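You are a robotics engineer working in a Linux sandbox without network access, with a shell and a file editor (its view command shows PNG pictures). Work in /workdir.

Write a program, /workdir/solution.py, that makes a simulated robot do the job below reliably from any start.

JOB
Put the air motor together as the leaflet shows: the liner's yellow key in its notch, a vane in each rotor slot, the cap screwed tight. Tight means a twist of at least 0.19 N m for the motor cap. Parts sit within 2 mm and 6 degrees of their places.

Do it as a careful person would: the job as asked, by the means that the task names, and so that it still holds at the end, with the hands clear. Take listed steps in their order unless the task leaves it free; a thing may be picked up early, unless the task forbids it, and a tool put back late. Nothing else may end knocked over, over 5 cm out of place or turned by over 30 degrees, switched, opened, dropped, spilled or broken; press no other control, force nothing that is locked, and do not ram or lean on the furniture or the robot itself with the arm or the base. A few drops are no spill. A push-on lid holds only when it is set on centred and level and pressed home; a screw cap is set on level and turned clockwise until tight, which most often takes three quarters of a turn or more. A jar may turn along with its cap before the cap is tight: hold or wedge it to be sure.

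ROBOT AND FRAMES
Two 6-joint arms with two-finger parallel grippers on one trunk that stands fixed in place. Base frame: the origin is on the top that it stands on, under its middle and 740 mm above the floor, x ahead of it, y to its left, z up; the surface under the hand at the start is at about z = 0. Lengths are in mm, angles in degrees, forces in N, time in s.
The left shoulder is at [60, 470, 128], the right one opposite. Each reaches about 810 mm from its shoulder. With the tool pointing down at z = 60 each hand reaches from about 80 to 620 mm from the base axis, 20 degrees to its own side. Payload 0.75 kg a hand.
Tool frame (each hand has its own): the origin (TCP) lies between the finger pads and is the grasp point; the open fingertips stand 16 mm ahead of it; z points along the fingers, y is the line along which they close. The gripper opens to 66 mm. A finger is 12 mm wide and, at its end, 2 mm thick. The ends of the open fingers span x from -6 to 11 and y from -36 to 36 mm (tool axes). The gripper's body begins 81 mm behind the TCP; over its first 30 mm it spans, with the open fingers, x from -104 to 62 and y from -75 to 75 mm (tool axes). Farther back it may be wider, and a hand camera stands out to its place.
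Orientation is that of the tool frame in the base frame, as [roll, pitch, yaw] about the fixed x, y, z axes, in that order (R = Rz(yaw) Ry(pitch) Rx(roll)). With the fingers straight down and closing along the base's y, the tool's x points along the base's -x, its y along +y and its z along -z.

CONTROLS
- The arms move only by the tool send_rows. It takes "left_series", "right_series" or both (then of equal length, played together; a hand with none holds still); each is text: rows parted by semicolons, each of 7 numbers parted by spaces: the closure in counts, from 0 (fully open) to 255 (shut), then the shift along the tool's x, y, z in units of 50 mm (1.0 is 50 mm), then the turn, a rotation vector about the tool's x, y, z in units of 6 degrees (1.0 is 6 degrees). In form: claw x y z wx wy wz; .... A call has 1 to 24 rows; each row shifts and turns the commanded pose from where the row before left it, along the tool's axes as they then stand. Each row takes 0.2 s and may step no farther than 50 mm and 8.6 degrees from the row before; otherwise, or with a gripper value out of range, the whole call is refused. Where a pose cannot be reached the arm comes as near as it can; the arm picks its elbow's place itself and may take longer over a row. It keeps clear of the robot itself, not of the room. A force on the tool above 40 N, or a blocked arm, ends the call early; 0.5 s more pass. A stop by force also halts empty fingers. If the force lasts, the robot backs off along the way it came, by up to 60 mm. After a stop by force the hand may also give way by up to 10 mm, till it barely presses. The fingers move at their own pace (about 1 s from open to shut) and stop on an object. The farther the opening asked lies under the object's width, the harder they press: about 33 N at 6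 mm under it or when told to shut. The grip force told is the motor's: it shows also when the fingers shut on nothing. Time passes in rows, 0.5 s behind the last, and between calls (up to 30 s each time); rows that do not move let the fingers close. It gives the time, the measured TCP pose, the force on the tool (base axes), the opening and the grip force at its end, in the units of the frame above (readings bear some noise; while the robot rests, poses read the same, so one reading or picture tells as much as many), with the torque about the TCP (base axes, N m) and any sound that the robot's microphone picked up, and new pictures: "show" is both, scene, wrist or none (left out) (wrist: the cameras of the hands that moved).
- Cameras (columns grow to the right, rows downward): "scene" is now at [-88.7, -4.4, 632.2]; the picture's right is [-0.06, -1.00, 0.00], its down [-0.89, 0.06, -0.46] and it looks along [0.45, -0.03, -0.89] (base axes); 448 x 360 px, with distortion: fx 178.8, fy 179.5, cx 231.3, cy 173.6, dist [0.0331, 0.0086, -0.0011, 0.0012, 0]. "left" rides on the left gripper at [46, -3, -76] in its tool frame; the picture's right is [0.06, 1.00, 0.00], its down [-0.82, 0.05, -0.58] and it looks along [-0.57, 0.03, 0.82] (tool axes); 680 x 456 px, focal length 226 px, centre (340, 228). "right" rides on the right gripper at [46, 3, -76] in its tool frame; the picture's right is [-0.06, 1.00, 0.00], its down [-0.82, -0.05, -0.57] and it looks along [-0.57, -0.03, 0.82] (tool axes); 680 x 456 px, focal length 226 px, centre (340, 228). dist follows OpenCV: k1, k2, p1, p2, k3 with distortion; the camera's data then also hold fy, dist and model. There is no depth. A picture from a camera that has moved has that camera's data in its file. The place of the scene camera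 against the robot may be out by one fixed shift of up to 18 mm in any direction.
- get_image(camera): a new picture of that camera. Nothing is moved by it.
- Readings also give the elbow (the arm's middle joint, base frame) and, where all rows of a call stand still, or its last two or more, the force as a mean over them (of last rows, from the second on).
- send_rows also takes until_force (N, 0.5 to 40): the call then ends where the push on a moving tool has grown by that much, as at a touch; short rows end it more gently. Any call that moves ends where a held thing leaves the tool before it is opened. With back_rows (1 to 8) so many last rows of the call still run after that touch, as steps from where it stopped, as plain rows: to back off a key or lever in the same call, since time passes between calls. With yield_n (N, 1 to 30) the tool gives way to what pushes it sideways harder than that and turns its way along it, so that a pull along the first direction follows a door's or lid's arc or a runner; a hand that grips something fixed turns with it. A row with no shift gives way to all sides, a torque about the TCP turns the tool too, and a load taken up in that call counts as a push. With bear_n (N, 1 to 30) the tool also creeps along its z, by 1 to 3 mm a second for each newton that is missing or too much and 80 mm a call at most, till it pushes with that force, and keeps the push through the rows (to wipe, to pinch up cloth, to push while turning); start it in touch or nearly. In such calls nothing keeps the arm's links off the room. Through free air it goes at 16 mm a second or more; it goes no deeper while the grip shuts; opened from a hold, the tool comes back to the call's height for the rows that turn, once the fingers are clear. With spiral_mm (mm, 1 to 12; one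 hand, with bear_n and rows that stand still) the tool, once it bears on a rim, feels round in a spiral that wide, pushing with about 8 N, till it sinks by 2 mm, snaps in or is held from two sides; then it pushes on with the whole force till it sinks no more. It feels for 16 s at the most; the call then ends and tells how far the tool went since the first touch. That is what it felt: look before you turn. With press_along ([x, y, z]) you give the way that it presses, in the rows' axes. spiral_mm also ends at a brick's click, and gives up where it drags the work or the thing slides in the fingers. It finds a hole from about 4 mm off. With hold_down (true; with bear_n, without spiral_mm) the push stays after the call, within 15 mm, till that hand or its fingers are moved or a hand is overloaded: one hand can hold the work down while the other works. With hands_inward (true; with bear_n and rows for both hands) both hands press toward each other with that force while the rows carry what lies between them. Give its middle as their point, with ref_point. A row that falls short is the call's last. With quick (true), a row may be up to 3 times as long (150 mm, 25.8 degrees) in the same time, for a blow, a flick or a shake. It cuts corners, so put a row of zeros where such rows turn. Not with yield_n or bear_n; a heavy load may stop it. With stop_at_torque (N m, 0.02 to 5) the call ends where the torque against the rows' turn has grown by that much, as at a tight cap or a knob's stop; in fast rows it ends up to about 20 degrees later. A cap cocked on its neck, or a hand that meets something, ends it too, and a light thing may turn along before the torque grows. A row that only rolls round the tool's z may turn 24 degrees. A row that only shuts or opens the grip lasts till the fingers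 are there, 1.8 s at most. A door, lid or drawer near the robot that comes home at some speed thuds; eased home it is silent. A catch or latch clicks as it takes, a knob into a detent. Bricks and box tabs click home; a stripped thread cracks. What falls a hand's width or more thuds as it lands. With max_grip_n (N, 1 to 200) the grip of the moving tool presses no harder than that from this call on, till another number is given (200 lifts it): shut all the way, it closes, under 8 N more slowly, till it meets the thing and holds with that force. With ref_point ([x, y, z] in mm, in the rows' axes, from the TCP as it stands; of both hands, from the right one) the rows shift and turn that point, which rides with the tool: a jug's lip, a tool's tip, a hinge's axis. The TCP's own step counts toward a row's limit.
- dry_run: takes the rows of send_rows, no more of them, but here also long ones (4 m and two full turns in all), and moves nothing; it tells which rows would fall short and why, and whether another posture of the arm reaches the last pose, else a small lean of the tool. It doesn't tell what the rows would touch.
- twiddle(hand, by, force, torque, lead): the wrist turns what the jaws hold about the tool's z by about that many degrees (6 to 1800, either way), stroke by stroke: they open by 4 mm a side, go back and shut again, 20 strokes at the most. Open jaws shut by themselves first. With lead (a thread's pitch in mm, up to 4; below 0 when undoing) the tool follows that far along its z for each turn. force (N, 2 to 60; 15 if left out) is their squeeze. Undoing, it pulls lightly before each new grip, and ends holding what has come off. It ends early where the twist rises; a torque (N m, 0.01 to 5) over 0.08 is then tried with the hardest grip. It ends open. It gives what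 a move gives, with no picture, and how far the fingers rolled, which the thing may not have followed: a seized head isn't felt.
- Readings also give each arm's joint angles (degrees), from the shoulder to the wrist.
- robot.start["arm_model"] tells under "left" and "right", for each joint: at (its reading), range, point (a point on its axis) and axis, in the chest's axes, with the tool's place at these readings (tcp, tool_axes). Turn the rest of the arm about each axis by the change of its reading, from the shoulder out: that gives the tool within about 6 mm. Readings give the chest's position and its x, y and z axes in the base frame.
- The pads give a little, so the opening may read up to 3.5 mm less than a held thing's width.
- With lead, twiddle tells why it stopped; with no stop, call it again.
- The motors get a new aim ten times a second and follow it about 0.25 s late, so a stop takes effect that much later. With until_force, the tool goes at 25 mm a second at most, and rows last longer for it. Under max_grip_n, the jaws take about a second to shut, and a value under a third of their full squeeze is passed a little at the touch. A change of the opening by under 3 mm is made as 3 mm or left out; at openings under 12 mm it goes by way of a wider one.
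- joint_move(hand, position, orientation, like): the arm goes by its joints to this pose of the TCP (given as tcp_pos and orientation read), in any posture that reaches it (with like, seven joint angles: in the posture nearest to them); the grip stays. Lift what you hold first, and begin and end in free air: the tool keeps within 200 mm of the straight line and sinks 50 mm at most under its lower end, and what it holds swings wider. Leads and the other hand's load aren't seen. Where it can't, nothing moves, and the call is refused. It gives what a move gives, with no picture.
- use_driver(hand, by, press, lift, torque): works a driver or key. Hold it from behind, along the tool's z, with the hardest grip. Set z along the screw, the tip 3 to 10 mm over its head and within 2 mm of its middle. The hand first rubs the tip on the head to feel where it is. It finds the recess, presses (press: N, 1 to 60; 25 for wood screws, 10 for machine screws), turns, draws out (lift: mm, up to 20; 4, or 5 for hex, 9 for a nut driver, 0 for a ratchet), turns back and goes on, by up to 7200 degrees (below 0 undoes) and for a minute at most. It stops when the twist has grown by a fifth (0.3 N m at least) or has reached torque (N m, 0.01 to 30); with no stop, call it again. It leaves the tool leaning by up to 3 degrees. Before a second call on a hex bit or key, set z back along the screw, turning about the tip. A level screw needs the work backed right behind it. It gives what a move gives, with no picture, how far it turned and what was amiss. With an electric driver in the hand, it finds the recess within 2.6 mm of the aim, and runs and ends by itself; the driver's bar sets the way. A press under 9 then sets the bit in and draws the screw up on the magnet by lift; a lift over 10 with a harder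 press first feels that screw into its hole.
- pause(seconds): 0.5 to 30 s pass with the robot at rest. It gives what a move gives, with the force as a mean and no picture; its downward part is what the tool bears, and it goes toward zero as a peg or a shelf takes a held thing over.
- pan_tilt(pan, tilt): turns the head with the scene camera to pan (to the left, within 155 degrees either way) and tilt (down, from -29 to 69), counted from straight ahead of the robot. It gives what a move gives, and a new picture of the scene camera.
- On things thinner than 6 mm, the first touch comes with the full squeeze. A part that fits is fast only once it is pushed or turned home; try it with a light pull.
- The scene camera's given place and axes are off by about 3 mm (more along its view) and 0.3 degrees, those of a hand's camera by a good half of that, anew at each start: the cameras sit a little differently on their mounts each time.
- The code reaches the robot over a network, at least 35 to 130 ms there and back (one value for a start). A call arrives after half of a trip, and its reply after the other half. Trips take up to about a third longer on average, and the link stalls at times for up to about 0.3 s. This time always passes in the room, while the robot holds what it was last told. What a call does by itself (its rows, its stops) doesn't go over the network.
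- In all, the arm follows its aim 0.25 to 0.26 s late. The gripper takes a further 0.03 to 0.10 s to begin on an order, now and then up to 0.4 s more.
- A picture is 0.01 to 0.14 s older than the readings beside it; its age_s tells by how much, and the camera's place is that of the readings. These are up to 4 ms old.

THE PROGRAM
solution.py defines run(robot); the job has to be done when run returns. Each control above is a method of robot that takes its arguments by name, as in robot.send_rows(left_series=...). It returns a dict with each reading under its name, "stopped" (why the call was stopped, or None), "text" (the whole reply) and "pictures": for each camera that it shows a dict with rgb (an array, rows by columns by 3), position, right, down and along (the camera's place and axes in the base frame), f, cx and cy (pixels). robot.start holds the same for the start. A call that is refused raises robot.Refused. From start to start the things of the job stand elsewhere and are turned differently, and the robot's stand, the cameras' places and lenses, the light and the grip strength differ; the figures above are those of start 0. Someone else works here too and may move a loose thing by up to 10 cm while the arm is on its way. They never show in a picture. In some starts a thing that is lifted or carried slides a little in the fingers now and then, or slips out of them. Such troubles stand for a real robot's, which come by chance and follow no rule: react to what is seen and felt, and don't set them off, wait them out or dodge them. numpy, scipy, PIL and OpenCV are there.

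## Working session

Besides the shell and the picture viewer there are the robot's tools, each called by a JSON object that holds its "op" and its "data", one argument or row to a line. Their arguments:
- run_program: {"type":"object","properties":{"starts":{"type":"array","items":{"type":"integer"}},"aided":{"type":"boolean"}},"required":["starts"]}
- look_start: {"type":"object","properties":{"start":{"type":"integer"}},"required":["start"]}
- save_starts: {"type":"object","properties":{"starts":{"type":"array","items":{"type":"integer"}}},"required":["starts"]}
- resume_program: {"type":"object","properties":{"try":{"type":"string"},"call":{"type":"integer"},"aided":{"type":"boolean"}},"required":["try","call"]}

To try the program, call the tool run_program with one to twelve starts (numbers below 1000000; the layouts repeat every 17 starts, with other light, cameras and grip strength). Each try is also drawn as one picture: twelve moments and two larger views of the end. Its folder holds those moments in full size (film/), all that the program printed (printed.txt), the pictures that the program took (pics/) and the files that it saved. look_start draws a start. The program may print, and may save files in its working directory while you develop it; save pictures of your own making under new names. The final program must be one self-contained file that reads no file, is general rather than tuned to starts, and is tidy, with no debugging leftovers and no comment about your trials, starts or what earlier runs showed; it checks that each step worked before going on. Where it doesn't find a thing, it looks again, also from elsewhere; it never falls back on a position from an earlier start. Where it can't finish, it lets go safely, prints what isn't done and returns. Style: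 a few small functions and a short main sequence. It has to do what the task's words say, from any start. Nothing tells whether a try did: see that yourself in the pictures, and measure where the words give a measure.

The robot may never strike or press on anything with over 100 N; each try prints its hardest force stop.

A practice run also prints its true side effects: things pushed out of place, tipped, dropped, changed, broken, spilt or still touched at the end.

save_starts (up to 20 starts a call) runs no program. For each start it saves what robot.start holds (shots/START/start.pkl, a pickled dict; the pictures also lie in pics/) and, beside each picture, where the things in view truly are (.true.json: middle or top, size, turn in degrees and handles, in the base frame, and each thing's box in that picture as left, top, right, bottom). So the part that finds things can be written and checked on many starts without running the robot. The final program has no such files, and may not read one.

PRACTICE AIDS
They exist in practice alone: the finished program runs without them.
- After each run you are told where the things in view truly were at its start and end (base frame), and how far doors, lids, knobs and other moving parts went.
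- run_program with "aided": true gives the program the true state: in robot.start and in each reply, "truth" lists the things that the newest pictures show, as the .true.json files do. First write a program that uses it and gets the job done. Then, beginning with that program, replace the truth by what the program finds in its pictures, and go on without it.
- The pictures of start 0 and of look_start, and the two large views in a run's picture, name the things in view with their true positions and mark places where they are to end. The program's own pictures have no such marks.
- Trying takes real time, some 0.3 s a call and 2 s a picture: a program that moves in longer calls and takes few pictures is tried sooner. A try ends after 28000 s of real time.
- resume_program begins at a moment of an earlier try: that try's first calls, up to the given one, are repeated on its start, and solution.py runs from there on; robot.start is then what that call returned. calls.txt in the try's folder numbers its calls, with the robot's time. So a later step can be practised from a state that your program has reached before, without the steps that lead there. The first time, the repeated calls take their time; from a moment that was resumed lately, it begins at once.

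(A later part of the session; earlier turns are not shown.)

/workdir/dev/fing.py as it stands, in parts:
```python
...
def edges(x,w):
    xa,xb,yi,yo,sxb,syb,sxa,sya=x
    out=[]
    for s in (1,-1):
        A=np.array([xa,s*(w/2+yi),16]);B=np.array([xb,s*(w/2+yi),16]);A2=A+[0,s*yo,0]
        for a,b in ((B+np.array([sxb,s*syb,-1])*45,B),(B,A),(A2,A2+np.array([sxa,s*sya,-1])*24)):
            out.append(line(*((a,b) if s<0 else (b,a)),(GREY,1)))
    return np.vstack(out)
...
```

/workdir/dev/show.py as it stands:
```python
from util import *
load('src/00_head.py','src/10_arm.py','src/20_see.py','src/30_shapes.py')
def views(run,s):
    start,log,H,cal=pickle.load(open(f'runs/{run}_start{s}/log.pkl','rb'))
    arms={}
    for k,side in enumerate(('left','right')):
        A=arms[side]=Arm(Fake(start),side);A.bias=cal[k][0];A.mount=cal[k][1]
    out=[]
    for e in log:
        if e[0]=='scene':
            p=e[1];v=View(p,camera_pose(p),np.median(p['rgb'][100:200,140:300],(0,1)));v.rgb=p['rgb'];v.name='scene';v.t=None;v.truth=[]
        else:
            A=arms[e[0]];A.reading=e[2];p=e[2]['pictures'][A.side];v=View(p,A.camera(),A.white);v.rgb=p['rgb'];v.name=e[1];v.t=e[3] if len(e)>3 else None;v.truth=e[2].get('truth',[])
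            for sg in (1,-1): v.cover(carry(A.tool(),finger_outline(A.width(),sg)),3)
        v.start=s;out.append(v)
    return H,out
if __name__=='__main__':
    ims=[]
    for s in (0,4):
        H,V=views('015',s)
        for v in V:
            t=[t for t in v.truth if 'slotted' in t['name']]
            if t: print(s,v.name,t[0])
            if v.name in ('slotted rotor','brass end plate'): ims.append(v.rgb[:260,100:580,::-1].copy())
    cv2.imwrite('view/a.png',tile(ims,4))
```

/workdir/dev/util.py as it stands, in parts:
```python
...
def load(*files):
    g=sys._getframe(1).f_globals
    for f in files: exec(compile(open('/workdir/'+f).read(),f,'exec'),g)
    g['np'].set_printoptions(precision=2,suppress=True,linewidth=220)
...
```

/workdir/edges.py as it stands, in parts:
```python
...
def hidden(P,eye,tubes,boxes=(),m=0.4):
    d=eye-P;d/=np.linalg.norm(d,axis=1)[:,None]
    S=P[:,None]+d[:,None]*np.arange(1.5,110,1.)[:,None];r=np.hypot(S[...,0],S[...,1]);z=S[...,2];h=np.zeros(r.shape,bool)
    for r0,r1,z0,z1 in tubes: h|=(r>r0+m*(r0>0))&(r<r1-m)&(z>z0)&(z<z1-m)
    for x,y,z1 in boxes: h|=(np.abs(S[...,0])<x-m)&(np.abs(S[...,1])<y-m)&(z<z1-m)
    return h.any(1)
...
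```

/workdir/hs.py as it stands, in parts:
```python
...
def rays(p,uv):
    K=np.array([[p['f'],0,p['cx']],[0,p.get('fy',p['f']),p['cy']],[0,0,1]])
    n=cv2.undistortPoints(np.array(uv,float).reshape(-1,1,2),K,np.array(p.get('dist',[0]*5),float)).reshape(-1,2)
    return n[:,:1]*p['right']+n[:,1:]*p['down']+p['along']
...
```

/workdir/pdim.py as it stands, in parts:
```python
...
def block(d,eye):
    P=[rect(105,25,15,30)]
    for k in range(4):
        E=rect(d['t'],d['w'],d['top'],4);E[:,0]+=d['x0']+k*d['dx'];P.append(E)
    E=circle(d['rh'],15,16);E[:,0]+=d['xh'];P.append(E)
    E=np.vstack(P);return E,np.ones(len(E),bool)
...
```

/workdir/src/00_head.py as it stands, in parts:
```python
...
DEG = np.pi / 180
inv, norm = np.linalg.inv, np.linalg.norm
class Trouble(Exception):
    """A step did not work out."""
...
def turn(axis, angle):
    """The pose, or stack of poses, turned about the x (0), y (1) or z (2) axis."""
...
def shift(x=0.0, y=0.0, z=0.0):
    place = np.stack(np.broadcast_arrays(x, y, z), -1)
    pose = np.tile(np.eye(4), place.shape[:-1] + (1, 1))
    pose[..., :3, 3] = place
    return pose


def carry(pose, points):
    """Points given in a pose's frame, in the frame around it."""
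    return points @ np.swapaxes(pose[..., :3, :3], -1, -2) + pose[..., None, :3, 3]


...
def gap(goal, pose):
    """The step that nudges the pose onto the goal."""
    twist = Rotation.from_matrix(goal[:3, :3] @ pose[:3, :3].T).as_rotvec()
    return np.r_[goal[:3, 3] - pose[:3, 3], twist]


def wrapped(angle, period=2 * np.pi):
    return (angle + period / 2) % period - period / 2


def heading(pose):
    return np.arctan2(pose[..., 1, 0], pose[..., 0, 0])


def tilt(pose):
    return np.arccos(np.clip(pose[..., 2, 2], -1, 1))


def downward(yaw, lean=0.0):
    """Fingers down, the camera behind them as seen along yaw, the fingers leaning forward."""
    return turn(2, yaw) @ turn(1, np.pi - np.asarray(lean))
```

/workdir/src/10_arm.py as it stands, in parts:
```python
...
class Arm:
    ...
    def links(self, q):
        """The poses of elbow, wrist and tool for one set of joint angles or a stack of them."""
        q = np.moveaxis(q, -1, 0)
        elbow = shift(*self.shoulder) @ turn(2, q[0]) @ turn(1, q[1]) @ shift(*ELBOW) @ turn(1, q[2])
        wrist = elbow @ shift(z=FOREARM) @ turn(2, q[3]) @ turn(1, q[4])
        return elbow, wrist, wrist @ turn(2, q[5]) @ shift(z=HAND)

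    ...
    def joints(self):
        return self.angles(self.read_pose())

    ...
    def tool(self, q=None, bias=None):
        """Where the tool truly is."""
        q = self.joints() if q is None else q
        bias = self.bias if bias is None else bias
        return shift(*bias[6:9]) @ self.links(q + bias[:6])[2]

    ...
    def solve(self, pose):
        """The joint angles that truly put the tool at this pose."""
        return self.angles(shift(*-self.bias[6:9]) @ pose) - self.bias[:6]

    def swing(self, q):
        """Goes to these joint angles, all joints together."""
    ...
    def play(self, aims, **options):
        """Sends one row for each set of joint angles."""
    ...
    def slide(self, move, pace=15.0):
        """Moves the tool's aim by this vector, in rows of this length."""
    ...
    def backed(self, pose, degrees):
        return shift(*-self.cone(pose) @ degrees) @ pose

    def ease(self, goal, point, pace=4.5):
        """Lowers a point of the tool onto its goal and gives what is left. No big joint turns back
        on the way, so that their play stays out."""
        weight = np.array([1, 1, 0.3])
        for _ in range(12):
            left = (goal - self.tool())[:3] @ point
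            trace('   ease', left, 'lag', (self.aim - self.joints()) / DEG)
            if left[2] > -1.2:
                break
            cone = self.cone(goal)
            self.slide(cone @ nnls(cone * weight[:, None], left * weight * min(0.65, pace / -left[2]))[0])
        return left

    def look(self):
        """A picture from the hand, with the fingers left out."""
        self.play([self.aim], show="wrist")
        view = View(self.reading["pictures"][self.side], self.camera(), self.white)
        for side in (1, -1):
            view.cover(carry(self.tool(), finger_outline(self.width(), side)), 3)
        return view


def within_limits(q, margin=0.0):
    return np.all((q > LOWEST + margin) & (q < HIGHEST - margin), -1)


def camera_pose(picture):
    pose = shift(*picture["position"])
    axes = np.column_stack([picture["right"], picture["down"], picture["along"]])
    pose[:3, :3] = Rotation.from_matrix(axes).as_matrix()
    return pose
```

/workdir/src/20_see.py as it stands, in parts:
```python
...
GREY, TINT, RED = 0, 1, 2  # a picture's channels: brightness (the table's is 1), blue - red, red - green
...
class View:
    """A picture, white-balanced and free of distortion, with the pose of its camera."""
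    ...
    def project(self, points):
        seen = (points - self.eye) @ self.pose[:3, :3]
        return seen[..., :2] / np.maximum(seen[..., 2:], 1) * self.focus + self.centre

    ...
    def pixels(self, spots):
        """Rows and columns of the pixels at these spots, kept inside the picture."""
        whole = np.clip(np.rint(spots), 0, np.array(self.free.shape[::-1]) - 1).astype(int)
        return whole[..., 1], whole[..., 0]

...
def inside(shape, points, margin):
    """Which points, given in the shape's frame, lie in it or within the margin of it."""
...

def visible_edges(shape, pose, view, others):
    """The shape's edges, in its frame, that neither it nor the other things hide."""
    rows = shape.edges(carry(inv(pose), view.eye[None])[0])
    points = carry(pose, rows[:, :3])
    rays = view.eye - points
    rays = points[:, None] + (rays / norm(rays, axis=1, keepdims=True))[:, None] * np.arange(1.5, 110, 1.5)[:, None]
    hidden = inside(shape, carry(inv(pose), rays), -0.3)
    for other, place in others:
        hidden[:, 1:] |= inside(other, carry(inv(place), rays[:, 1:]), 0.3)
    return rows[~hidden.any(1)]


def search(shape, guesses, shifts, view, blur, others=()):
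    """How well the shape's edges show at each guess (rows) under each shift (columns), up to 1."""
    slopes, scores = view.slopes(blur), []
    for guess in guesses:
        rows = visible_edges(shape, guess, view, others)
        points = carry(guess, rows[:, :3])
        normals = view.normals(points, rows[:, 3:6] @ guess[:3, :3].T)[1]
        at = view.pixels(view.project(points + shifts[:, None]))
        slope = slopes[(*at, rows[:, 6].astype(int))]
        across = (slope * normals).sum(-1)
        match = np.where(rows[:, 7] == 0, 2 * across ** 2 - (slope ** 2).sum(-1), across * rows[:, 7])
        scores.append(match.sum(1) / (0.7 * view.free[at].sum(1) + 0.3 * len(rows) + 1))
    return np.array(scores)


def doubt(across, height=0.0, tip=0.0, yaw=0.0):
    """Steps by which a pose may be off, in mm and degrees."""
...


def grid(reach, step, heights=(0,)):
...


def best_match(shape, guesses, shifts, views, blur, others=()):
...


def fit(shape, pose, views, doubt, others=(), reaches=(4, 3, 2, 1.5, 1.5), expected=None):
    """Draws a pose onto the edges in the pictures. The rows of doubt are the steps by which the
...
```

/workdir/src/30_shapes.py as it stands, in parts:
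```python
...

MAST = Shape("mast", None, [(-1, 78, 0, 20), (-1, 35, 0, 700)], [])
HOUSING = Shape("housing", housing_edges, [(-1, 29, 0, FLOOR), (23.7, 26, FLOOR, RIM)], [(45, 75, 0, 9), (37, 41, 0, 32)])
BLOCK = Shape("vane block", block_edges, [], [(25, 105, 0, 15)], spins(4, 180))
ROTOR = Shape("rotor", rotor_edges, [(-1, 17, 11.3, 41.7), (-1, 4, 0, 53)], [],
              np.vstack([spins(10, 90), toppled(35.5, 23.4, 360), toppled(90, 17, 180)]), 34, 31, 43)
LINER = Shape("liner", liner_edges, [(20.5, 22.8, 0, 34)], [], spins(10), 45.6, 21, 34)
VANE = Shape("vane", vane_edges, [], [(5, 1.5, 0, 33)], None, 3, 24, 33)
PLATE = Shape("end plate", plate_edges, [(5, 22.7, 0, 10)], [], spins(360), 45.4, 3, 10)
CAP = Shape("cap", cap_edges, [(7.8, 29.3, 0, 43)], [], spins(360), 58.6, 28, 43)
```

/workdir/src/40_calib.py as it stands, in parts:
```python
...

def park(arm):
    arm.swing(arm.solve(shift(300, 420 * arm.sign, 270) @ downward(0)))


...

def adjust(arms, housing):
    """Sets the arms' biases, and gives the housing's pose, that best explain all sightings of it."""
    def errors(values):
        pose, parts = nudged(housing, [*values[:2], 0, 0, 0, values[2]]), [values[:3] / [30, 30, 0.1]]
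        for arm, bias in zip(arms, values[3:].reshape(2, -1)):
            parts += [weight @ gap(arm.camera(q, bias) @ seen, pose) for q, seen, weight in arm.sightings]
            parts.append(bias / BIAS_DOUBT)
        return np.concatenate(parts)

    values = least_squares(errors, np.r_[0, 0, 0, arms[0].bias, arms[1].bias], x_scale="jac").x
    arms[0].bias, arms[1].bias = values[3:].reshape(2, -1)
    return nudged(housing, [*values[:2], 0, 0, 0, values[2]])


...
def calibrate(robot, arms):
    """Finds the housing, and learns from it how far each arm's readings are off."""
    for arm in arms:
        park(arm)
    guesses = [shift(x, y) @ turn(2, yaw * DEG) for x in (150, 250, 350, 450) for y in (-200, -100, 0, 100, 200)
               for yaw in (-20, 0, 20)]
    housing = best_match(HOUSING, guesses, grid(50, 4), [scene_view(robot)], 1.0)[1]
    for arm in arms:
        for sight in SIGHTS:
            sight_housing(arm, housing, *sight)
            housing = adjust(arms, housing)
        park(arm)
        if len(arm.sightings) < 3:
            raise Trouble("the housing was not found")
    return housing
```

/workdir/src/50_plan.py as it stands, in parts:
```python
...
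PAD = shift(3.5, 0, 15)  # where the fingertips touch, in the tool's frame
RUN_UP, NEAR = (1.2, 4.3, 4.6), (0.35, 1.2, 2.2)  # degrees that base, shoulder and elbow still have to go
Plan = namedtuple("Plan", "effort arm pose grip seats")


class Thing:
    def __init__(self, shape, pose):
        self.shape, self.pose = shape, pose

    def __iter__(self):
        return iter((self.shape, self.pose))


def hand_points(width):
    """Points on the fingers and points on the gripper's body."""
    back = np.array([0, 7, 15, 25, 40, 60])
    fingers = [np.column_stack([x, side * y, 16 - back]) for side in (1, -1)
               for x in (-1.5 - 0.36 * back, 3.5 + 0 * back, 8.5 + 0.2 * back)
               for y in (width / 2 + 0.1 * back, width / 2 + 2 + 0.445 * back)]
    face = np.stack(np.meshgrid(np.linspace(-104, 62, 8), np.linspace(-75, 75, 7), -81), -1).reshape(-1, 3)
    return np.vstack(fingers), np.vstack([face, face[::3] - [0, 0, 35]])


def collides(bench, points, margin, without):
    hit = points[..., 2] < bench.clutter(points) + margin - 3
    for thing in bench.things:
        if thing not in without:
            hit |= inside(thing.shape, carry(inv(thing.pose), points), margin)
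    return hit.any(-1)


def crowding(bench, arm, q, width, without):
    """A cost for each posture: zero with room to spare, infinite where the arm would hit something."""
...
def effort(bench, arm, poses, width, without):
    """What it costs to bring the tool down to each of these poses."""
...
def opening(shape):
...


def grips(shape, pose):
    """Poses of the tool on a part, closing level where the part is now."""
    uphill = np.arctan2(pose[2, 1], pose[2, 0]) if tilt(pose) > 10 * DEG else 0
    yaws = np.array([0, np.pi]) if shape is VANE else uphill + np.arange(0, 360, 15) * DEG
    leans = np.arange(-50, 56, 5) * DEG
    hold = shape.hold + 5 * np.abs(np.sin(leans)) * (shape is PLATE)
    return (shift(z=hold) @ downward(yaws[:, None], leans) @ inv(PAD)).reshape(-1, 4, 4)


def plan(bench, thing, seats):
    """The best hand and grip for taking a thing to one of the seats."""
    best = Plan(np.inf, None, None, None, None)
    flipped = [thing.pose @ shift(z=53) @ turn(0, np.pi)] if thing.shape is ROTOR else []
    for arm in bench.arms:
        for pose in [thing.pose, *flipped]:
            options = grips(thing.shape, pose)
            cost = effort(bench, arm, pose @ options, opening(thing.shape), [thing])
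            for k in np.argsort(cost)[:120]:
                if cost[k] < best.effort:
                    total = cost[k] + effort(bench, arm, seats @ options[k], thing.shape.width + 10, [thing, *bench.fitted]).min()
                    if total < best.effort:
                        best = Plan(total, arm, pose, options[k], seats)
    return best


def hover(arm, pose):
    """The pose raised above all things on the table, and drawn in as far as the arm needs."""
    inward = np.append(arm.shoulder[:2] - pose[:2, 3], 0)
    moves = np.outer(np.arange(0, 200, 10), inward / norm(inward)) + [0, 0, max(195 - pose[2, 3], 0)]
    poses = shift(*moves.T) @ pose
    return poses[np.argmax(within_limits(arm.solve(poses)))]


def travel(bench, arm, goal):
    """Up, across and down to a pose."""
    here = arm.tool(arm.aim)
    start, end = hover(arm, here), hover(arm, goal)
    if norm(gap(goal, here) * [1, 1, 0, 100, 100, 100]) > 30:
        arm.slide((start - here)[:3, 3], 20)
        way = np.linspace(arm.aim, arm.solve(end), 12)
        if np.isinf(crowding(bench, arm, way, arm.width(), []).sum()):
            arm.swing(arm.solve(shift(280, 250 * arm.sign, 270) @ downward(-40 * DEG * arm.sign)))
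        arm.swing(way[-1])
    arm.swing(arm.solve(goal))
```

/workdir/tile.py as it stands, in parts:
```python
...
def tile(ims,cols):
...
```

View /workdir/view/a.png

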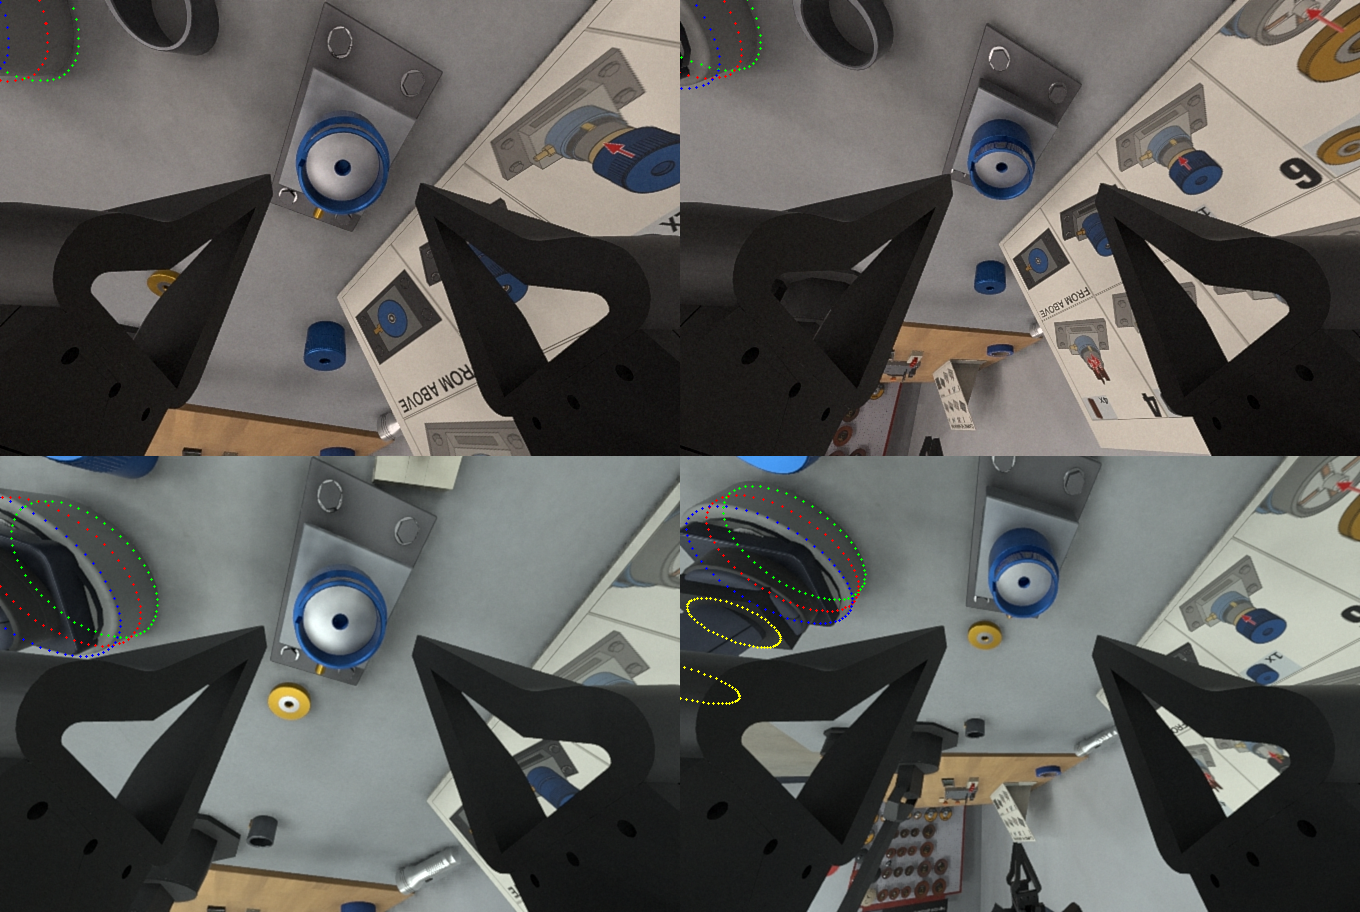

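```bash
cd /workdir && python3 - <<'E'
s=open('src/10_arm.py').read()
a=s.index('    def ease(');b=s.index('    def look(')
s=s[:a]+'''    def sag(self):
        """How far the wrist stays above its aim. It grows as the tool presses on something."""
        return np.diff(self.links(np.array([self.aim, self.joints()]))[1][:, 2, 3])[0]

    def ease(self, goal, point, pace=4.5):
        """Lowers a point of the tool onto its goal, or until it is held up, and gives what is left.
        No big joint turns back on the way, so that their play stays out."""
        weight, free, cone = np.array([1, 1, 0.3]), self.sag(), self.cone(goal)
        for _ in range(24):
            left = (goal - self.tool())[:3] @ point
            trace('   ease', left, 'push', round(self.sag() - free, 1), self.reading[self.side + '_force'])
            if left[2] > -1.2 or self.sag() > free + 9:
                break
            self.slide(cone @ nnls(cone * weight[:, None], left * weight * min(0.65, pace / -left[2]))[0])
        return left

    def lift(self, height):
        """Draws the tool straight up. The joints first take up their play, or it would swing."""
        before, start = self.joints(), self.tool()
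        sense = np.sign(self.solve(shift(z=5) @ start) - before) * [0, 1, 1, 0, 1, 0]
        for _ in range(20):
            stuck = sense * ((self.joints() - before) * sense < 0.08 * DEG)
            if not stuck.any():
                break
            self.play([self.aim + stuck * [0, 0.35, 0.25, 0, 0.15, 0] * DEG])
        trace('   slack', _, gap(self.tool(), start) * U)
        for step in np.diff(np.minimum([0, 6, 14, height], height)):
            if step:
                self.slide([0, 0, step], 3 + step / 5)
                trace('   lift', gap(self.tool(), start) * U)

    def wiggle(self, twist):
        """Circles the tool's tip by the wrist, and turns it to and fro by this angle."""
        angle = np.linspace(0, 4 * np.pi, 24)
        width = 0.9 * DEG * np.sin(angle / 4)
        self.play(self.aim + np.column_stack([np.zeros((24, 3)), width * np.cos(angle), width * np.sin(angle), twist * np.sin(angle / 2)]))

'''+s[b:]
open('src/10_arm.py','w').write(s)

s=open('src/30_shapes.py').read()
s=s.replace('[(-1, 78, 0, 20), (-1, 35, 0, 700)]','[(-1, 51, 0, 100), (-1, 35, 0, 700)]')
open('src/30_shapes.py','w').write(s)

s=open('src/20_see.py').read()
s=s.replace('''def visible_edges(shape, pose, view, others):
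    """The shape's edges, in its frame, that neither it nor the other things hide."""
    rows = shape.edges(carry(inv(pose), view.eye[None])[0])
''','''def visible_edges(shape, pose, view, others, every=1):
    """The shape's edges, in its frame, that neither it nor the other things hide."""
    rows = shape.edges(carry(inv(pose), view.eye[None])[0])[::every]
''')
s=s.replace('''    for other, place in others:
        hidden[:, 1:] |= inside(other, carry(inv(place), rays[:, 1:]), 0.3)
''','''    for other, place in others:
        if norm((place - pose)[:2, 3]) < 60 + 2 * max(max(solid[:2]) for solid in other.tubes + other.boxes):
            hidden[:, 1:] |= inside(other, carry(inv(place), rays[:, 1:]), 0.3)
''')
s=s.replace("rows = visible_edges(shape, guess, view, others)\n","rows = visible_edges(shape, guess, view, others, 2)\n")
open('src/20_see.py','w').write(s)

s=open('src/40_calib.py').read()
a=s.index('def park');b=s.index('def adjust')
s=s[:a]+'''def hover(arm, pose):
    """The pose raised above all things on the table, and drawn in as far as the arm needs."""
    inward = np.append(arm.shoulder[:2] - pose[:2, 3], 0)
    moves = np.outer(np.arange(0, 200, 10), inward / norm(inward)) + [0, 0, max(195 - pose[2, 3], 0)]
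    poses = shift(*moves.T) @ pose
    return poses[np.argmax(within_limits(arm.solve(poses)))]


def rise(arm):
    here = arm.tool(arm.aim)
    if here[2, 3] < 190:
        arm.slide((hover(arm, here) - here)[:3, 3], 20)


def park(arm):
    """Up, and out of the way."""
    rest = arm.solve(shift(300, 420 * arm.sign, 270) @ downward(0))
    if norm(rest - arm.aim) > 10 * DEG:
        rise(arm)
        arm.swing(rest)


def scene_view(robot, offset=(0, 0, 0)):
    picture = robot.get_image(camera="scene")["pictures"]["scene"]
    return View(picture, shift(*offset) @ camera_pose(picture), np.median(picture["rgb"][100:200, 140:300], (0, 1)))


'''+s[b:]
s=s.replace('''    """Finds the housing, and learns from it how far each arm's readings are off."""''','''    """Finds the housing, and learns from it how far each arm's readings are off. Gives its pose,
    and how far the scene camera is off."""''')
s=s.replace("    housing = best_match(HOUSING, guesses, grid(50, 4)","    housing = first = best_match(HOUSING, guesses, grid(50, 4)")
s=s.replace("    return housing\n","    return housing, (housing - first)[:3, 3]\n")
open('src/40_calib.py','w').write(s)

s=open('src/50_plan.py').read()
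a=s.index('class Thing');b=s.index('def hand_points')
s=s[:a]+s[b:]
a=s.index('def grips');
s=s[:a]+'''def grips(shape, pose):
    """Poses of the tool on a part, closing level where the part is now, and what speaks against each."""
    uphill = np.arctan2(pose[2, 1], pose[2, 0]) if tilt(pose) > 10 * DEG else 0
    yaws = np.array([0, np.pi]) if shape is VANE else uphill + np.arange(0, 360, 15) * DEG
    yaws, leans = (values.ravel() for values in np.meshgrid(yaws, np.arange(-50, 56, 5) * DEG))
    hold = shape.hold + 5 * np.abs(np.sin(leans)) * (shape is PLATE)
    key_hidden = (wrapped(yaws) / (50 * DEG)) ** 4 * (shape is LINER)
    return shift(z=hold) @ downward(yaws, leans) @ inv(PAD), np.minimum(key_hidden, 8)


def plan(bench, thing, seats):
    """The best hand and grip for taking a thing to one of the seats. Of equal ones, the nearest."""
    best = Plan(np.inf, None, None, None)
    flipped = [thing.pose @ shift(z=53) @ turn(0, np.pi)] if thing.shape is ROTOR else []
    for arm in bench.arms:
        for pose in [thing.pose, *flipped]:
            options, cost = grips(thing.shape, pose)
            cost = cost + effort(bench, arm, pose @ options, opening(thing.shape), [thing])
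            cost += 0.5 * np.nan_to_num(np.minimum(norm(arm.solve(pose @ options) - arm.aim, axis=1), 1))
            for k in np.argsort(cost)[:150]:
                if cost[k] < best.effort:
                    total = cost[k] + seat_effort(bench, arm, thing, seats @ options[k]).min()
                    if total < best.effort:
                        best = Plan(total, arm, pose, options[k])
    if best.arm is None:
        raise Trouble(f"no hand can take the {thing.shape.name} to the motor")
    return best


def seat_effort(bench, arm, thing, poses):
    return effort(bench, arm, poses, thing.shape.width + 10, [thing, *bench.fitted])


def travel(bench, arm, goal):
    """Up, across and down to a pose, with the other arm out of the way."""
    park(bench.arms[arm is bench.arms[0]])
    if norm(gap(goal, arm.tool(arm.aim)) * [1, 1, 0, 100, 100, 100]) > 30:
        rise(arm)
        way = np.linspace(arm.aim, arm.solve(hover(arm, goal)), 12)
        if np.isinf(crowding(bench, arm, way, arm.width(), []).sum()):
            arm.swing(arm.solve(shift(280, 250 * arm.sign, 270) @ downward(-40 * DEG * arm.sign)))
        arm.swing(way[-1])
    arm.swing(arm.solve(goal))


def run_down(arm, gate, point):
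    """From the run-up to a pose, with all big joints turning one way."""
    arm.slide((arm.backed(gate, NEAR) - arm.tool(arm.aim))[:3, 3], 14)
    return arm.ease(gate, point)


'''
s=s.replace('"effort arm pose grip seats"','"effort arm pose grip"')
s=s.replace("for thing in bench.things:","for thing in bench.things():")
open('src/50_plan.py','w').write(s)
E
cat > src/45_survey.py <<'E'
# ------------------------------------------------------------------ survey

CELL = 4.0
CELLS = np.stack(np.meshgrid(np.arange(-200, 760, CELL), np.arange(-720, 720, CELL), 0, indexing="ij"), -1)[:, :, 0]
LOOKOUTS = (400, 0), (270, 0), (140, 0), (140, -25)  # the hand's x and lean
POCKETS = shift(0, np.array([-89, -53.5, -18, 18, 53.5, 89]), 4)  # where vanes may stand in their block


class Thing:
    """Something on the table. It has no pose while it is missing, and an arm while it is held."""

    def __init__(self, shape, pose=None):
        self.shape, self.pose = shape, pose
        self.arm = self.held = self.taken_from = None

    def __iter__(self):
        return iter((self.shape, self.pose))


class Bench:
    """The arms, and all that is known about the table."""

    def __init__(self, robot):
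        self.robot, self.arms = robot, [Arm(robot, "left"), Arm(robot, "right")]
        self.mast, self.housing, self.scene_offset = Thing(MAST, np.eye(4)), Thing(HOUSING), None
        self.rotor, self.liner, self.plate, self.cap, self.block = map(Thing, (ROTOR, LINER, PLATE, CAP, BLOCK))
        self.vanes, self.fitted = [Thing(VANE) for _ in range(4)], []
        self.parts = [self.rotor, self.liner, *self.vanes, self.plate, self.cap]
        self.heights = np.zeros(CELLS.shape[:2])

    def things(self, *without):
        return [thing for thing in (self.mast, self.housing, self.block, *self.parts)
                if thing.pose is not None and thing.arm is None and thing not in without]

    def loose(self, things):
        return [thing for thing in things if thing not in self.fitted and thing.arm is None]

    def clutter(self, points):
        """How high unknown things may stand under these points."""
        cell = np.clip((points - CELLS[0, 0])[..., :2] // CELL, 0, np.subtract(self.heights.shape, 1)).astype(int)
        return self.heights[cell[..., 0], cell[..., 1]]


def bare_table(view):
    """The largest smooth, grey patch in a picture."""
    slope = np.hypot(cv2.Sobel(view.image, -1, 1, 0), cv2.Sobel(view.image, -1, 0, 1)) / 8
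    rough = norm(slope, axis=-1) / (cv2.GaussianBlur(view.image[..., GREY], (0, 0), 2) + 0.3)
    grey = (view.image[..., GREY] > 0.45) & (np.abs(view.image[..., TINT:]).max(-1) < 0.2) & (view.free > 0)
    smooth = np.uint8(grey & (rough < 0.008 + 3 * np.percentile(rough[grey], 30)))
    smooth = cv2.morphologyEx(smooth, cv2.MORPH_OPEN, np.ones((3, 3)))
    _, labels, stats, _ = cv2.connectedComponentsWithStats(smooth, connectivity=4)
    return labels == 1 + stats[1:, cv2.CC_STAT_AREA].argmax()


def covered_cells(views):
    """Where no picture shows the bare table: at its level, and a little above it."""
    levels = CELLS + np.array([[0, 0, 2], [0, 0, 24]])[:, None, None]
    return ~np.any([bare_table(view)[view.pixels(view.project(levels))] for view in views], 0)


def depth(cells):
    """How far each of these cells lies from the nearest that is not one of them."""
    return distance_transform_edt(cells) * CELL


def footprints(things, margin):
    return np.any([inside(shape, carry(inv(pose), CELLS + [0, 0, z]), margin) for shape, pose in things for z in (5, 25)], 0)


def islands(covered):
    """The middles of the small patches, within reach, in which the table is covered."""
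    reach = np.hypot(CELLS[..., 0] - 60, np.abs(CELLS[..., 1]) - 400) < 640
    apart = (depth(depth(covered) < 55) > 68) & (cv2.GaussianBlur(np.float32(covered), (0, 0), 40 / CELL) < 0.6)
    deep, spots = depth(covered) * (reach & apart & (np.abs(CELLS[..., 1]) < 620) & (CELLS[..., 0] > -100)), []
    while deep.max() > 11:
        spots.append(CELLS[np.unravel_index(deep.argmax(), deep.shape)])
        deep[norm(CELLS - spots[-1], axis=-1) < 15 + deep.max()] = 0
    return spots


def nearest_views(views, spot):
    clear = [view for view in views if view.free[view.pixels(view.project(spot + grid(25, 25, (20,))))].all()]
    return sorted(clear or views, key=lambda view: norm(view.eye - spot))[:2]


def pick_out(bench, thing, spots, views):
    """Finds a thing where it was last seen or, failing that, at the spot that looks most like it."""
    shape, others, matches = thing.shape, bench.things(thing), []
    if thing.pose is not None:
        matches.append(best_match(shape, [thing.pose], grid(6, 2), nearest_views(views, thing.pose[:3, 3]), 1.2, others))
    if not matches or matches[0][0] < 0.6:
        matches += [best_match(shape, shift(*spot) @ shape.rests, grid(21, 3), nearest_views(views, spot), 1.2, others) for spot in spots]
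    score, pose = max(matches, key=lambda match: match[0], default=(0, None))
    trace('pick_out', shape.name, np.sort([m[0] for m in matches])[::-1][:4], len(matches), pose[:3, 3], heading(pose) / DEG, tilt(pose) / DEG)
    thing.pose = pose if score > (0.15 if shape is ROTOR else 0.35) else None


def count_vanes(bench, views):
    """Notes in which pockets of the block the loose vanes stand."""
    matches = []
    if bench.block.pose is not None:
        near = nearest_views(views, bench.block.pose[:3, 3])
        bench.block.pose = fit(BLOCK, bench.block.pose, near, doubt(5, 1, 0.3, 4), bench.things(bench.block)).pose
        matches = [best_match(VANE, [pose], grid(3, 1), nearest_views(views, pose[:3, 3]), 0.8, [bench.block])
                   for pose in bench.block.pose @ POCKETS]
        trace('vanes', np.array([m[0] for m in matches]))
    poses = [pose for score, pose in sorted(matches, key=lambda match: -match[0]) if score > 0.15]
    for vane in bench.loose(bench.vanes):
        vane.pose = poses.pop(0) if poses else None


def read_table(bench, scene, views):
    """Finds the loose things in these pictures, and takes whatever else is there for an obstacle."""
    low, high = covered_cells([scene, *views])
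    spots = islands((low | high) & ~footprints([bench.mast, bench.housing], 10))
    for thing in bench.loose([bench.cap, bench.plate, bench.block, bench.liner, bench.rotor]):
        pick_out(bench, thing, spots, views)
        if thing.pose is not None:
            spots = [spot for spot in spots if not inside(thing.shape, carry(inv(thing.pose), spot + grid(0, 1, (5, 25))), 16).any()]
    count_vanes(bench, views)
    unknown = depth(depth(low & ~footprints(bench.things(), 20)) < 14) < 14
    bench.heights = np.minimum(45 + 1.5 * depth(unknown), 280) * unknown


def survey(bench, lean=0):
    """Looks over the whole table with both hands."""
    views = []
    for arm in bench.arms:
        park(arm)
    for arm in bench.arms:
        for x, back in LOOKOUTS:
            arm.swing(arm.solve(shift(x, 230 * arm.sign, 290) @ downward(0, back * DEG)))
            views.append(arm.look())
        park(arm)
    read_table(bench, scene_view(bench.robot, bench.scene_offset), views)


def all_in_place(bench):
    """Whether the scene camera still shows the loose things where they were."""
    view = scene_view(bench.robot, bench.scene_offset)
    scores = [0 if thing.pose is None else best_match(thing.shape, [thing.pose], grid(12, 2), [view], 0.8, bench.things(thing))[0]
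              for thing in bench.loose([bench.cap, bench.plate, bench.block, bench.liner])]
    trace('in place', np.array(scores))
    return min(scores) > 0.4


E
cat > dev/q.py <<'E'
from show import *
def trace(*a): print('  ',*a)
load('src/45_survey.py')
ims=[]
def truth(s):
    d=json.load(open(glob.glob(f'/workdir/shots/{s}/pics/*scene*.true.json')[0]));return {t['name']:t for t in d['things']}
class Arm0: 
    def __init__(s,*a): pass
RealArm=Arm
for run,s in [('014',k) for k in (0,5,6,7,12,16)]+[('015',k) for k in (1,2,4,9)]:
    Arm=RealArm;H,V=views(run,s);T=truth(s);t0=time.time();Arm=Arm0
    V=[v for v in V if v.name in('scene','survey')]
    B=Bench(None);B.housing.pose=H;print(s,[T[n]['centre'][:2] for n in('motor cap','brass end plate','vane block','cylinder liner','slotted rotor')],T['cylinder liner']['yaw']+90)
    read_table(B,V[0],V[1:]);print('   t',round(time.time()-t0))
    ims.append(cv2.cvtColor(np.uint8(np.minimum(B.heights*.7+50*(B.heights>0)+255*footprints(B.things(),0),255))[::-1,::-1].copy(),cv2.COLOR_GRAY2BGR))
cv2.imwrite('view/a.png',tile(ims,5))
E
timeout 550 python3 -u dev/q.py
```

```text
0 [[252.0, -175.0], [405.0, -232.0], [261.0, 234.0], [414.0, -102.0], [211.0, 37.0]] 113.0
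   pick_out cap [0.93 0.1  0.08 0.07] 11 [ 249. -178.    0.] 0.0 0.0
   pick_out end plate [0.96 0.23 0.22 0.22] 10 [ 401. -235.    0.] 0.0 0.0
   pick_out vane block [0.94 0.51 0.51 0.46] 9 [255. 233.   0.] 164.0 0.0
   pick_out liner [0.74 0.28 0.04 0.02] 4 [ 414. -104.    0.] 100.0 0.0
   pick_out rotor [0.39 0.04 0.03] 3 [204.    63.39   1.83] -54.65669202383227 35.5
   vanes [0.03 0.01 0.69 0.63 0.59 0.69]
   t 10
5 [[30.0, 103.0], [179.0, -71.0], [189.0, 235.0], [196.0, -361.0], [279.0, 244.0]] 6.0
   pick_out cap [0.32 0.12 0.1  0.1 ] 21 [ 30. 108.   0.] 0.0 0.0
   pick_out end plate [0.96 0.25 0.23 0.21] 21 [180. -68.   0.] 0.0 0.0
   pick_out vane block [0.92 0.54 0.51 0.45] 20 [192. 237.   0.] 12.0 0.0
   pick_out liner [0.78 0.38 0.36 0.35] 16 [ 193. -361.    0.] 10.0 0.0
   pick_out rotor [0.4  0.39 0.36 0.28] 16 [281. 245.   0.] 80.0 0.0
   vanes [0.68 0.68 0.57 0.61 0.04 0.02]
   t 34
6 [[185.0, -286.0], [173.0, -191.0], [304.0, 241.0], [276.0, 63.0], [199.0, 95.0]] 140.0
   pick_out cap [0.94 0.15 0.13 0.11] 12 [ 180. -284.    0.] 0.0 0.0
   pick_out end plate [0.97 0.25 0.23 0.21] 11 [ 168. -188.    0.] 0.0 0.0
   pick_out vane block [0.9  0.56 0.43 0.39] 10 [298. 243.   0.] 32.0 0.0
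   pick_out liner [0.81 0.37 0.37 0.02] 5 [269.  67.   0.] 140.0 0.0
   pick_out rotor [0.43 0.23 0.23 0.01] 5 [192.  96.   0.] 20.0 0.0
   vanes [0.69 0.62 0.66 0.55 0.02 0.01]
   t 13
7 [[264.0, -50.0], [306.0, -349.0], [237.0, 157.0], [384.0, -173.0], [404.0, 225.0]] 209.0
   pick_out cap [0.88 0.1  0.09 0.09] 10 [268. -47.   0.] 0.0 0.0
   pick_out end plate [0.97 0.25 0.24 0.23] 9 [ 312. -348.    0.] 0.0 0.0
   pick_out vane block [0.89 0.49 0.43 0.41] 8 [240. 157.   0.] 8.0 0.0
   pick_out liner [0.71 0.35 0.02 0.  ] 4 [ 385. -172.    0.] -109.99999999999999 0.0
   pick_out rotor [0.42 0.3  0.01 0.  ] 4 [408. 227.   0.] 59.99999999999999 0.0
   vanes [0.59 0.55 0.71 0.69 0.01 0.02]
   t 11
12 [[337.0, -267.0], [115.0, -242.0], [182.0, 291.0], [116.0, 36.0], [336.0, 315.0]] -64.0
   pick_out cap [0.93 0.17 0.13 0.1 ] 14 [ 336. -260.    0.] 0.0 0.0
   pick_out end plate [0.97 0.25 0.25 0.23] 13 [ 113. -239.    0.] 0.0 0.0
   pick_out vane block [0.86 0.46 0.42 0.39] 12 [175. 295.   0.] 176.0 0.0
   pick_out liner [0.75 0.3  0.18 0.07] 8 [112.  38.   0.] -59.99999999999999 0.0
   pick_out rotor [0.5  0.26 0.11 0.03] 7 [328. 323.   0.] 20.0 0.0
   vanes [0.05 0.07 0.73 0.73 0.7  0.56]
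   t 18
16 [[298.0, -349.0], [169.0, -65.0], [328.0, 159.0], [282.0, -226.0], [385.0, -35.0]] -17.0
   pick_out cap [0.94 0.1  0.08 0.08] 12 [ 304. -344.    0.] 0.0 0.0
   pick_out end plate [0.96 0.29 0.23 0.22] 11 [168. -64.   0.] 0.0 0.0
   pick_out vane block [0.87 0.44 0.4  0.37] 10 [323. 165.   0.] 156.0 0.0
   pick_out liner [0.85 0.34 0.02 0.  ] 5 [ 288. -221.    0.] -10.000000000000004 0.0
   pick_out rotor [0.29 0.27 0.02 0.  ] 5 [358.5 -37.   17. ] 90.0 90.0
   vanes [0.02 0.03 0.67 0.66 0.69 0.7 ]
   t 13
1 [[426.0, -54.0], [327.0, -175.0], [258.0, 250.0], [277.0, -75.0], [151.0, 203.0]] 103.0
   pick_out cap [0.84 0.17 0.15 0.14] 13 [420. -53.   0.] 0.0 0.0
   pick_out end plate [0.97 0.25 0.24 0.24] 12 [ 323. -176.    0.] 0.0 0.0
   pick_out vane block [0.9  0.54 0.5  0.47] 11 [252. 252.   0.] 12.0 0.0
   pick_out liner [0.8  0.48 0.36 0.35] 7 [269. -74.   0.] 110.0 0.0
   pick_out rotor [0.6  0.31 0.28 0.27] 6 [147. 204.   0.] 80.0 0.0
   vanes [0.71 0.68 0.57 0.7  0.06 0.07]
   t 11
2 [[271.0, -120.0], [372.0, -284.0], [401.0, 121.0], [172.0, -275.0], [443.0, -28.0]] 237.0
   pick_out cap [0.92 0.2  0.19 0.18] 11 [ 277. -121.    0.] 0.0 0.0
   pick_out end plate [0.97 0.28 0.27 0.25] 10 [ 380. -284.    0.] 0.0 0.0
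   pick_out vane block [0.84 0.47 0.38 0.36] 9 [409. 122.   0.] 28.0 0.0
   pick_out liner [0.78 0.37 0.36 0.32] 6 [ 179. -274.    0.] -170.0 0.0
   pick_out rotor [0.51 0.29 0.2  0.  ] 5 [449. -27.   0.] 40.0 0.0
   vanes [0.65 0.64 0.68 0.69 0.04 0.05]
   t 13
4 [[85.0, -75.0], [372.0, -40.0], [273.0, 133.0], [305.0, -244.0], [244.0, -9.0]] -55.0
   pick_out cap [0.88 0.12 0.12 0.11] 15 [ 84. -76.   0.] 0.0 0.0
   pick_out end plate [0.95 0.27 0.22 0.22] 14 [373. -40.   0.] 0.0 0.0
   pick_out vane block [0.86 0.48 0.46 0.44] 13 [276. 134.   0.] 152.0 0.0
   pick_out liner [0.84 0.32 0.25 0.2 ] 8 [ 305. -247.    0.] 119.99999999999999 0.0
   pick_out rotor [0.47 0.28 0.27 0.13] 8 [244.  -9.   0.] 70.0 0.0
   vanes [0.06 0.04 0.73 0.6  0.64 0.62]
   t 20
9 [[94.0, -146.0], [226.0, -345.0], [326.0, 265.0], [214.0, 181.0], [132.0, 3.0]] 216.0
   pick_out cap [0.96 0.14 0.13 0.12] 12 [  92. -146.    0.] 0.0 0.0
   pick_out end plate [0.98 0.23 0.22 0.21] 11 [ 220. -348.    0.] 0.0 0.0
   pick_out vane block [0.94 0.53 0.46 0.37] 10 [332. 263.   0.] 176.0 0.0
   pick_out liner [0.65 0.34 0.24 0.18] 6 [219. 176.   0.] -140.0 0.0
   pick_out rotor [0.48 0.28 0.24 0.23] 6 [132.   2.   0.] 70.0 0.0
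   vanes [0.02 0.02 0.75 0.7  0.68 0.75]
   t 16
```

```bash
cd /workdir && python3 - <<'E'
s=open('src/45_survey.py').read()
a=s.index('def islands');b=s.index('def nearest_views')
s=s[:a]+'''def islands(covered):
    """The middles of the small patches in which the table is covered, and how much is covered around each."""
    around = cv2.GaussianBlur(np.float32(covered), (0, 0), 40 / CELL)
    deep, spots = depth(covered) * (depth(depth(covered) < 55) > 68) * (around < 0.6) * IN_REACH, []
    while deep.max() > 11:
        cell = np.unravel_index(deep.argmax(), deep.shape)
        spots.append((CELLS[cell], around[cell]))
        deep[norm(CELLS - CELLS[cell], axis=-1) < 15 + deep.max()] = 0
    return spots


'''+s[b:]
s=s.replace('LOOKOUTS =','IN_REACH = (norm(np.abs(CELLS) - [60, 400, 0], axis=-1) < 640) & (np.abs(CELLS[..., 1]) < 630) & (CELLS[..., 0] > -100)\nLOOKOUTS =')
a=s.index('def pick_out');b=s.index('def count_vanes')
s=s[:a]+'''def pick_out(bench, thing, covered, views):
    """Where a thing is: as it was last seen, or else at the patch that looks most like it."""
    shape, others = thing.shape, bench.things(thing)
    if thing.pose is not None:
        score, pose = best_match(shape, [thing.pose], grid(8, 2), nearest_views(views, thing.pose[:3, 3]), 1.2, others)
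        trace('still', shape.name, round(score, 2))
        if score > 0.6:
            return pose
    best, found = 0.15, None
    for spot, around in islands(covered):
        score, pose = best_match(shape, shift(*spot) @ shape.rests, grid(21, 3), nearest_views(views, spot), 1.2, others)
        if shape is ROTOR:
            score += 0.15 - 0.6 * around
            trace('     ', spot, round(score, 2), round(around, 2))
        score -= 0.12 * sum(norm((miss - spot)[:2]) < 35 for miss in thing.misses)
        if score > best:
            best, found = score, pose
    trace('pick_out', shape.name, round(best, 2), *([] if found is None else [found[:3, 3], round(heading(found) / DEG), round(tilt(found) / DEG)]))
    return found


'''+s[b:]
a=s.index('    spots = islands((low');b=s.index('    count_vanes(bench, views)')
s=s[:a]+'''    covered = (low | high) & ~footprints([bench.mast, bench.housing], 12)
    for thing in bench.loose([bench.cap, bench.plate, bench.block, bench.liner, bench.rotor]):
        thing.pose = pick_out(bench, thing, covered, views)
        if thing.pose is not None:
            covered &= ~footprints([thing], 12)
'''+s[b:]
s=s.replace("        self.arm = self.held = self.taken_from = None\n","        self.arm = self.held = self.taken_from = None\n        self.misses = []  # where it was looked for in vain\n")
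s=s.replace("def survey(bench, lean=0):","def survey(bench):")
open('src/45_survey.py','w').write(s)
E
timeout 550 python3 -u dev/q.py | grep -v "cap\|plate\|block\|liner\|vanes"
```

```text
0 [[252.0, -175.0], [405.0, -232.0], [261.0, 234.0], [414.0, -102.0], [211.0, 37.0]] 113.0
         [ 544. -616.    0.] -0.12 0.52
         [204.  36.   0.] 0.45 0.16
         [ 12. -72.   0.] 0.08 0.16
   pick_out rotor 0.45 [204.    63.39   1.83] -55 36
   t 10
5 [[30.0, 103.0], [179.0, -71.0], [189.0, 235.0], [196.0, -361.0], [279.0, 244.0]] 6.0
         [ 568. -364.    0.] 0.01 0.59
         [-88.  36.   0.] -0.21 0.6
         [ 548. -480.    0.] -0.17 0.6
         [ 660. -464.    0.] -0.07 0.54
         [ 668. -304.    0.] -0.05 0.47
         [ 520. -440.    0.] 0.18 0.6
         [284. 248.   0.] 0.47 0.14
         [ 656. -248.    0.] -0.08 0.55
         [ 676. -344.    0.] -0.03 0.41
         [ 524. -396.    0.] 0.16 0.59
         [ 668. -376.    0.] -0.02 0.42
         [ 680. -524.    0.] 0.07 0.38
   pick_out rotor 0.47 [281. 245.   0.] 80 0
   t 26
6 [[185.0, -286.0], [173.0, -191.0], [304.0, 241.0], [276.0, 63.0], [199.0, 95.0]] 140.0
         [-88.  20.   0.] -0.2 0.58
         [ 536. -608.    0.] -0.19 0.58
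         [192.  96.   0.] 0.49 0.15
         [ 632. -432.    0.] 0.02 0.6
   pick_out rotor 0.49 [192.  96.   0.] 20 0
   t 11
7 [[264.0, -50.0], [306.0, -349.0], [237.0, 157.0], [384.0, -173.0], [404.0, 225.0]] 209.0
         [ 564. -616.    0.] -0.17 0.54
         [408. 224.   0.] 0.48 0.16
         [ 532. -592.    0.] -0.0 0.28
   pick_out rotor 0.48 [408. 227.   0.] 60 0
   t 9
12 [[337.0, -267.0], [115.0, -242.0], [182.0, 291.0], [116.0, 36.0], [336.0, 315.0]] -64.0
         [ 616. -412.    0.] 0.06 0.59
         [-96. -12.   0.] -0.21 0.6
         [328. 320.   0.] 0.58 0.13
         [ 672. -564.    0.] -0.16 0.51
         [ 620. -564.    0.] -0.21 0.6
         [ 512. -508.    0.] -0.07 0.41
         [516. 592.   0.] -0.08 0.57
   pick_out rotor 0.58 [328. 323.   0.] 20 0
   t 20
16 [[298.0, -349.0], [169.0, -65.0], [328.0, 159.0], [282.0, -226.0], [385.0, -35.0]] -17.0
         [388. -28.   0.] 0.29 0.24
         [-72.  44.   0.] -0.16 0.51
         [ 544. -592.    0.] -0.13 0.49
         [-76.   0.   0.] -0.14 0.49
   pick_out rotor 0.29 [358.5 -37.   17. ] 90 90
   t 12
1 [[426.0, -54.0], [327.0, -175.0], [258.0, 250.0], [277.0, -75.0], [151.0, 203.0]] 103.0
         [ 656. -460.    0.] 0.07 0.59
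         [ 696. -360.    0.] 0.01 0.6
         [144. 204.   0.] 0.67 0.13
         [ 688. -496.    0.] 0.05 0.59
         [524. -56.   0.] 0.24 0.37
         [ 668. -392.    0.] 0.07 0.6
   pick_out rotor 0.67 [147. 204.   0.] 80 0
   t 12
2 [[271.0, -120.0], [372.0, -284.0], [401.0, 121.0], [172.0, -275.0], [443.0, -28.0]] 237.0
         [-84. -12.   0.] -0.18 0.55
         [452. -36.   0.] 0.51 0.25
         [ 624. -436.    0.] 0.0 0.58
         [ 656. -388.    0.] 0.08 0.6
         [-88.  28.   0.] -0.17 0.54
   pick_out rotor 0.51 [449. -27.   0.] 40 0
   t 13
4 [[85.0, -75.0], [372.0, -40.0], [273.0, 133.0], [305.0, -244.0], [244.0, -9.0]] -55.0
         [ 548. -504.    0.] -0.19 0.59
         [-92.  20.   0.] -0.21 0.6
         [  96. -628.    0.] 0.07 0.58
         [ 524. -604.    0.] -0.08 0.59
         [244.   0.   0.] 0.55 0.12
         [ 524. -552.    0.] -0.13 0.58
   pick_out rotor 0.55 [244.  -9.   0.] 70 0
   t 15
9 [[94.0, -146.0], [226.0, -345.0], [326.0, 265.0], [214.0, 181.0], [132.0, 3.0]] 216.0
         [-92. -12.   0.] -0.2 0.59
         [ 596. -416.    0.] 0.03 0.6
         [132.  -4.   0.] 0.52 0.18
         [-72.  32.   0.] -0.08 0.39
         [ 640. -404.    0.] 0.07 0.52
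   pick_out rotor 0.52 [132.   2.   0.] 70 0
   t 14
```

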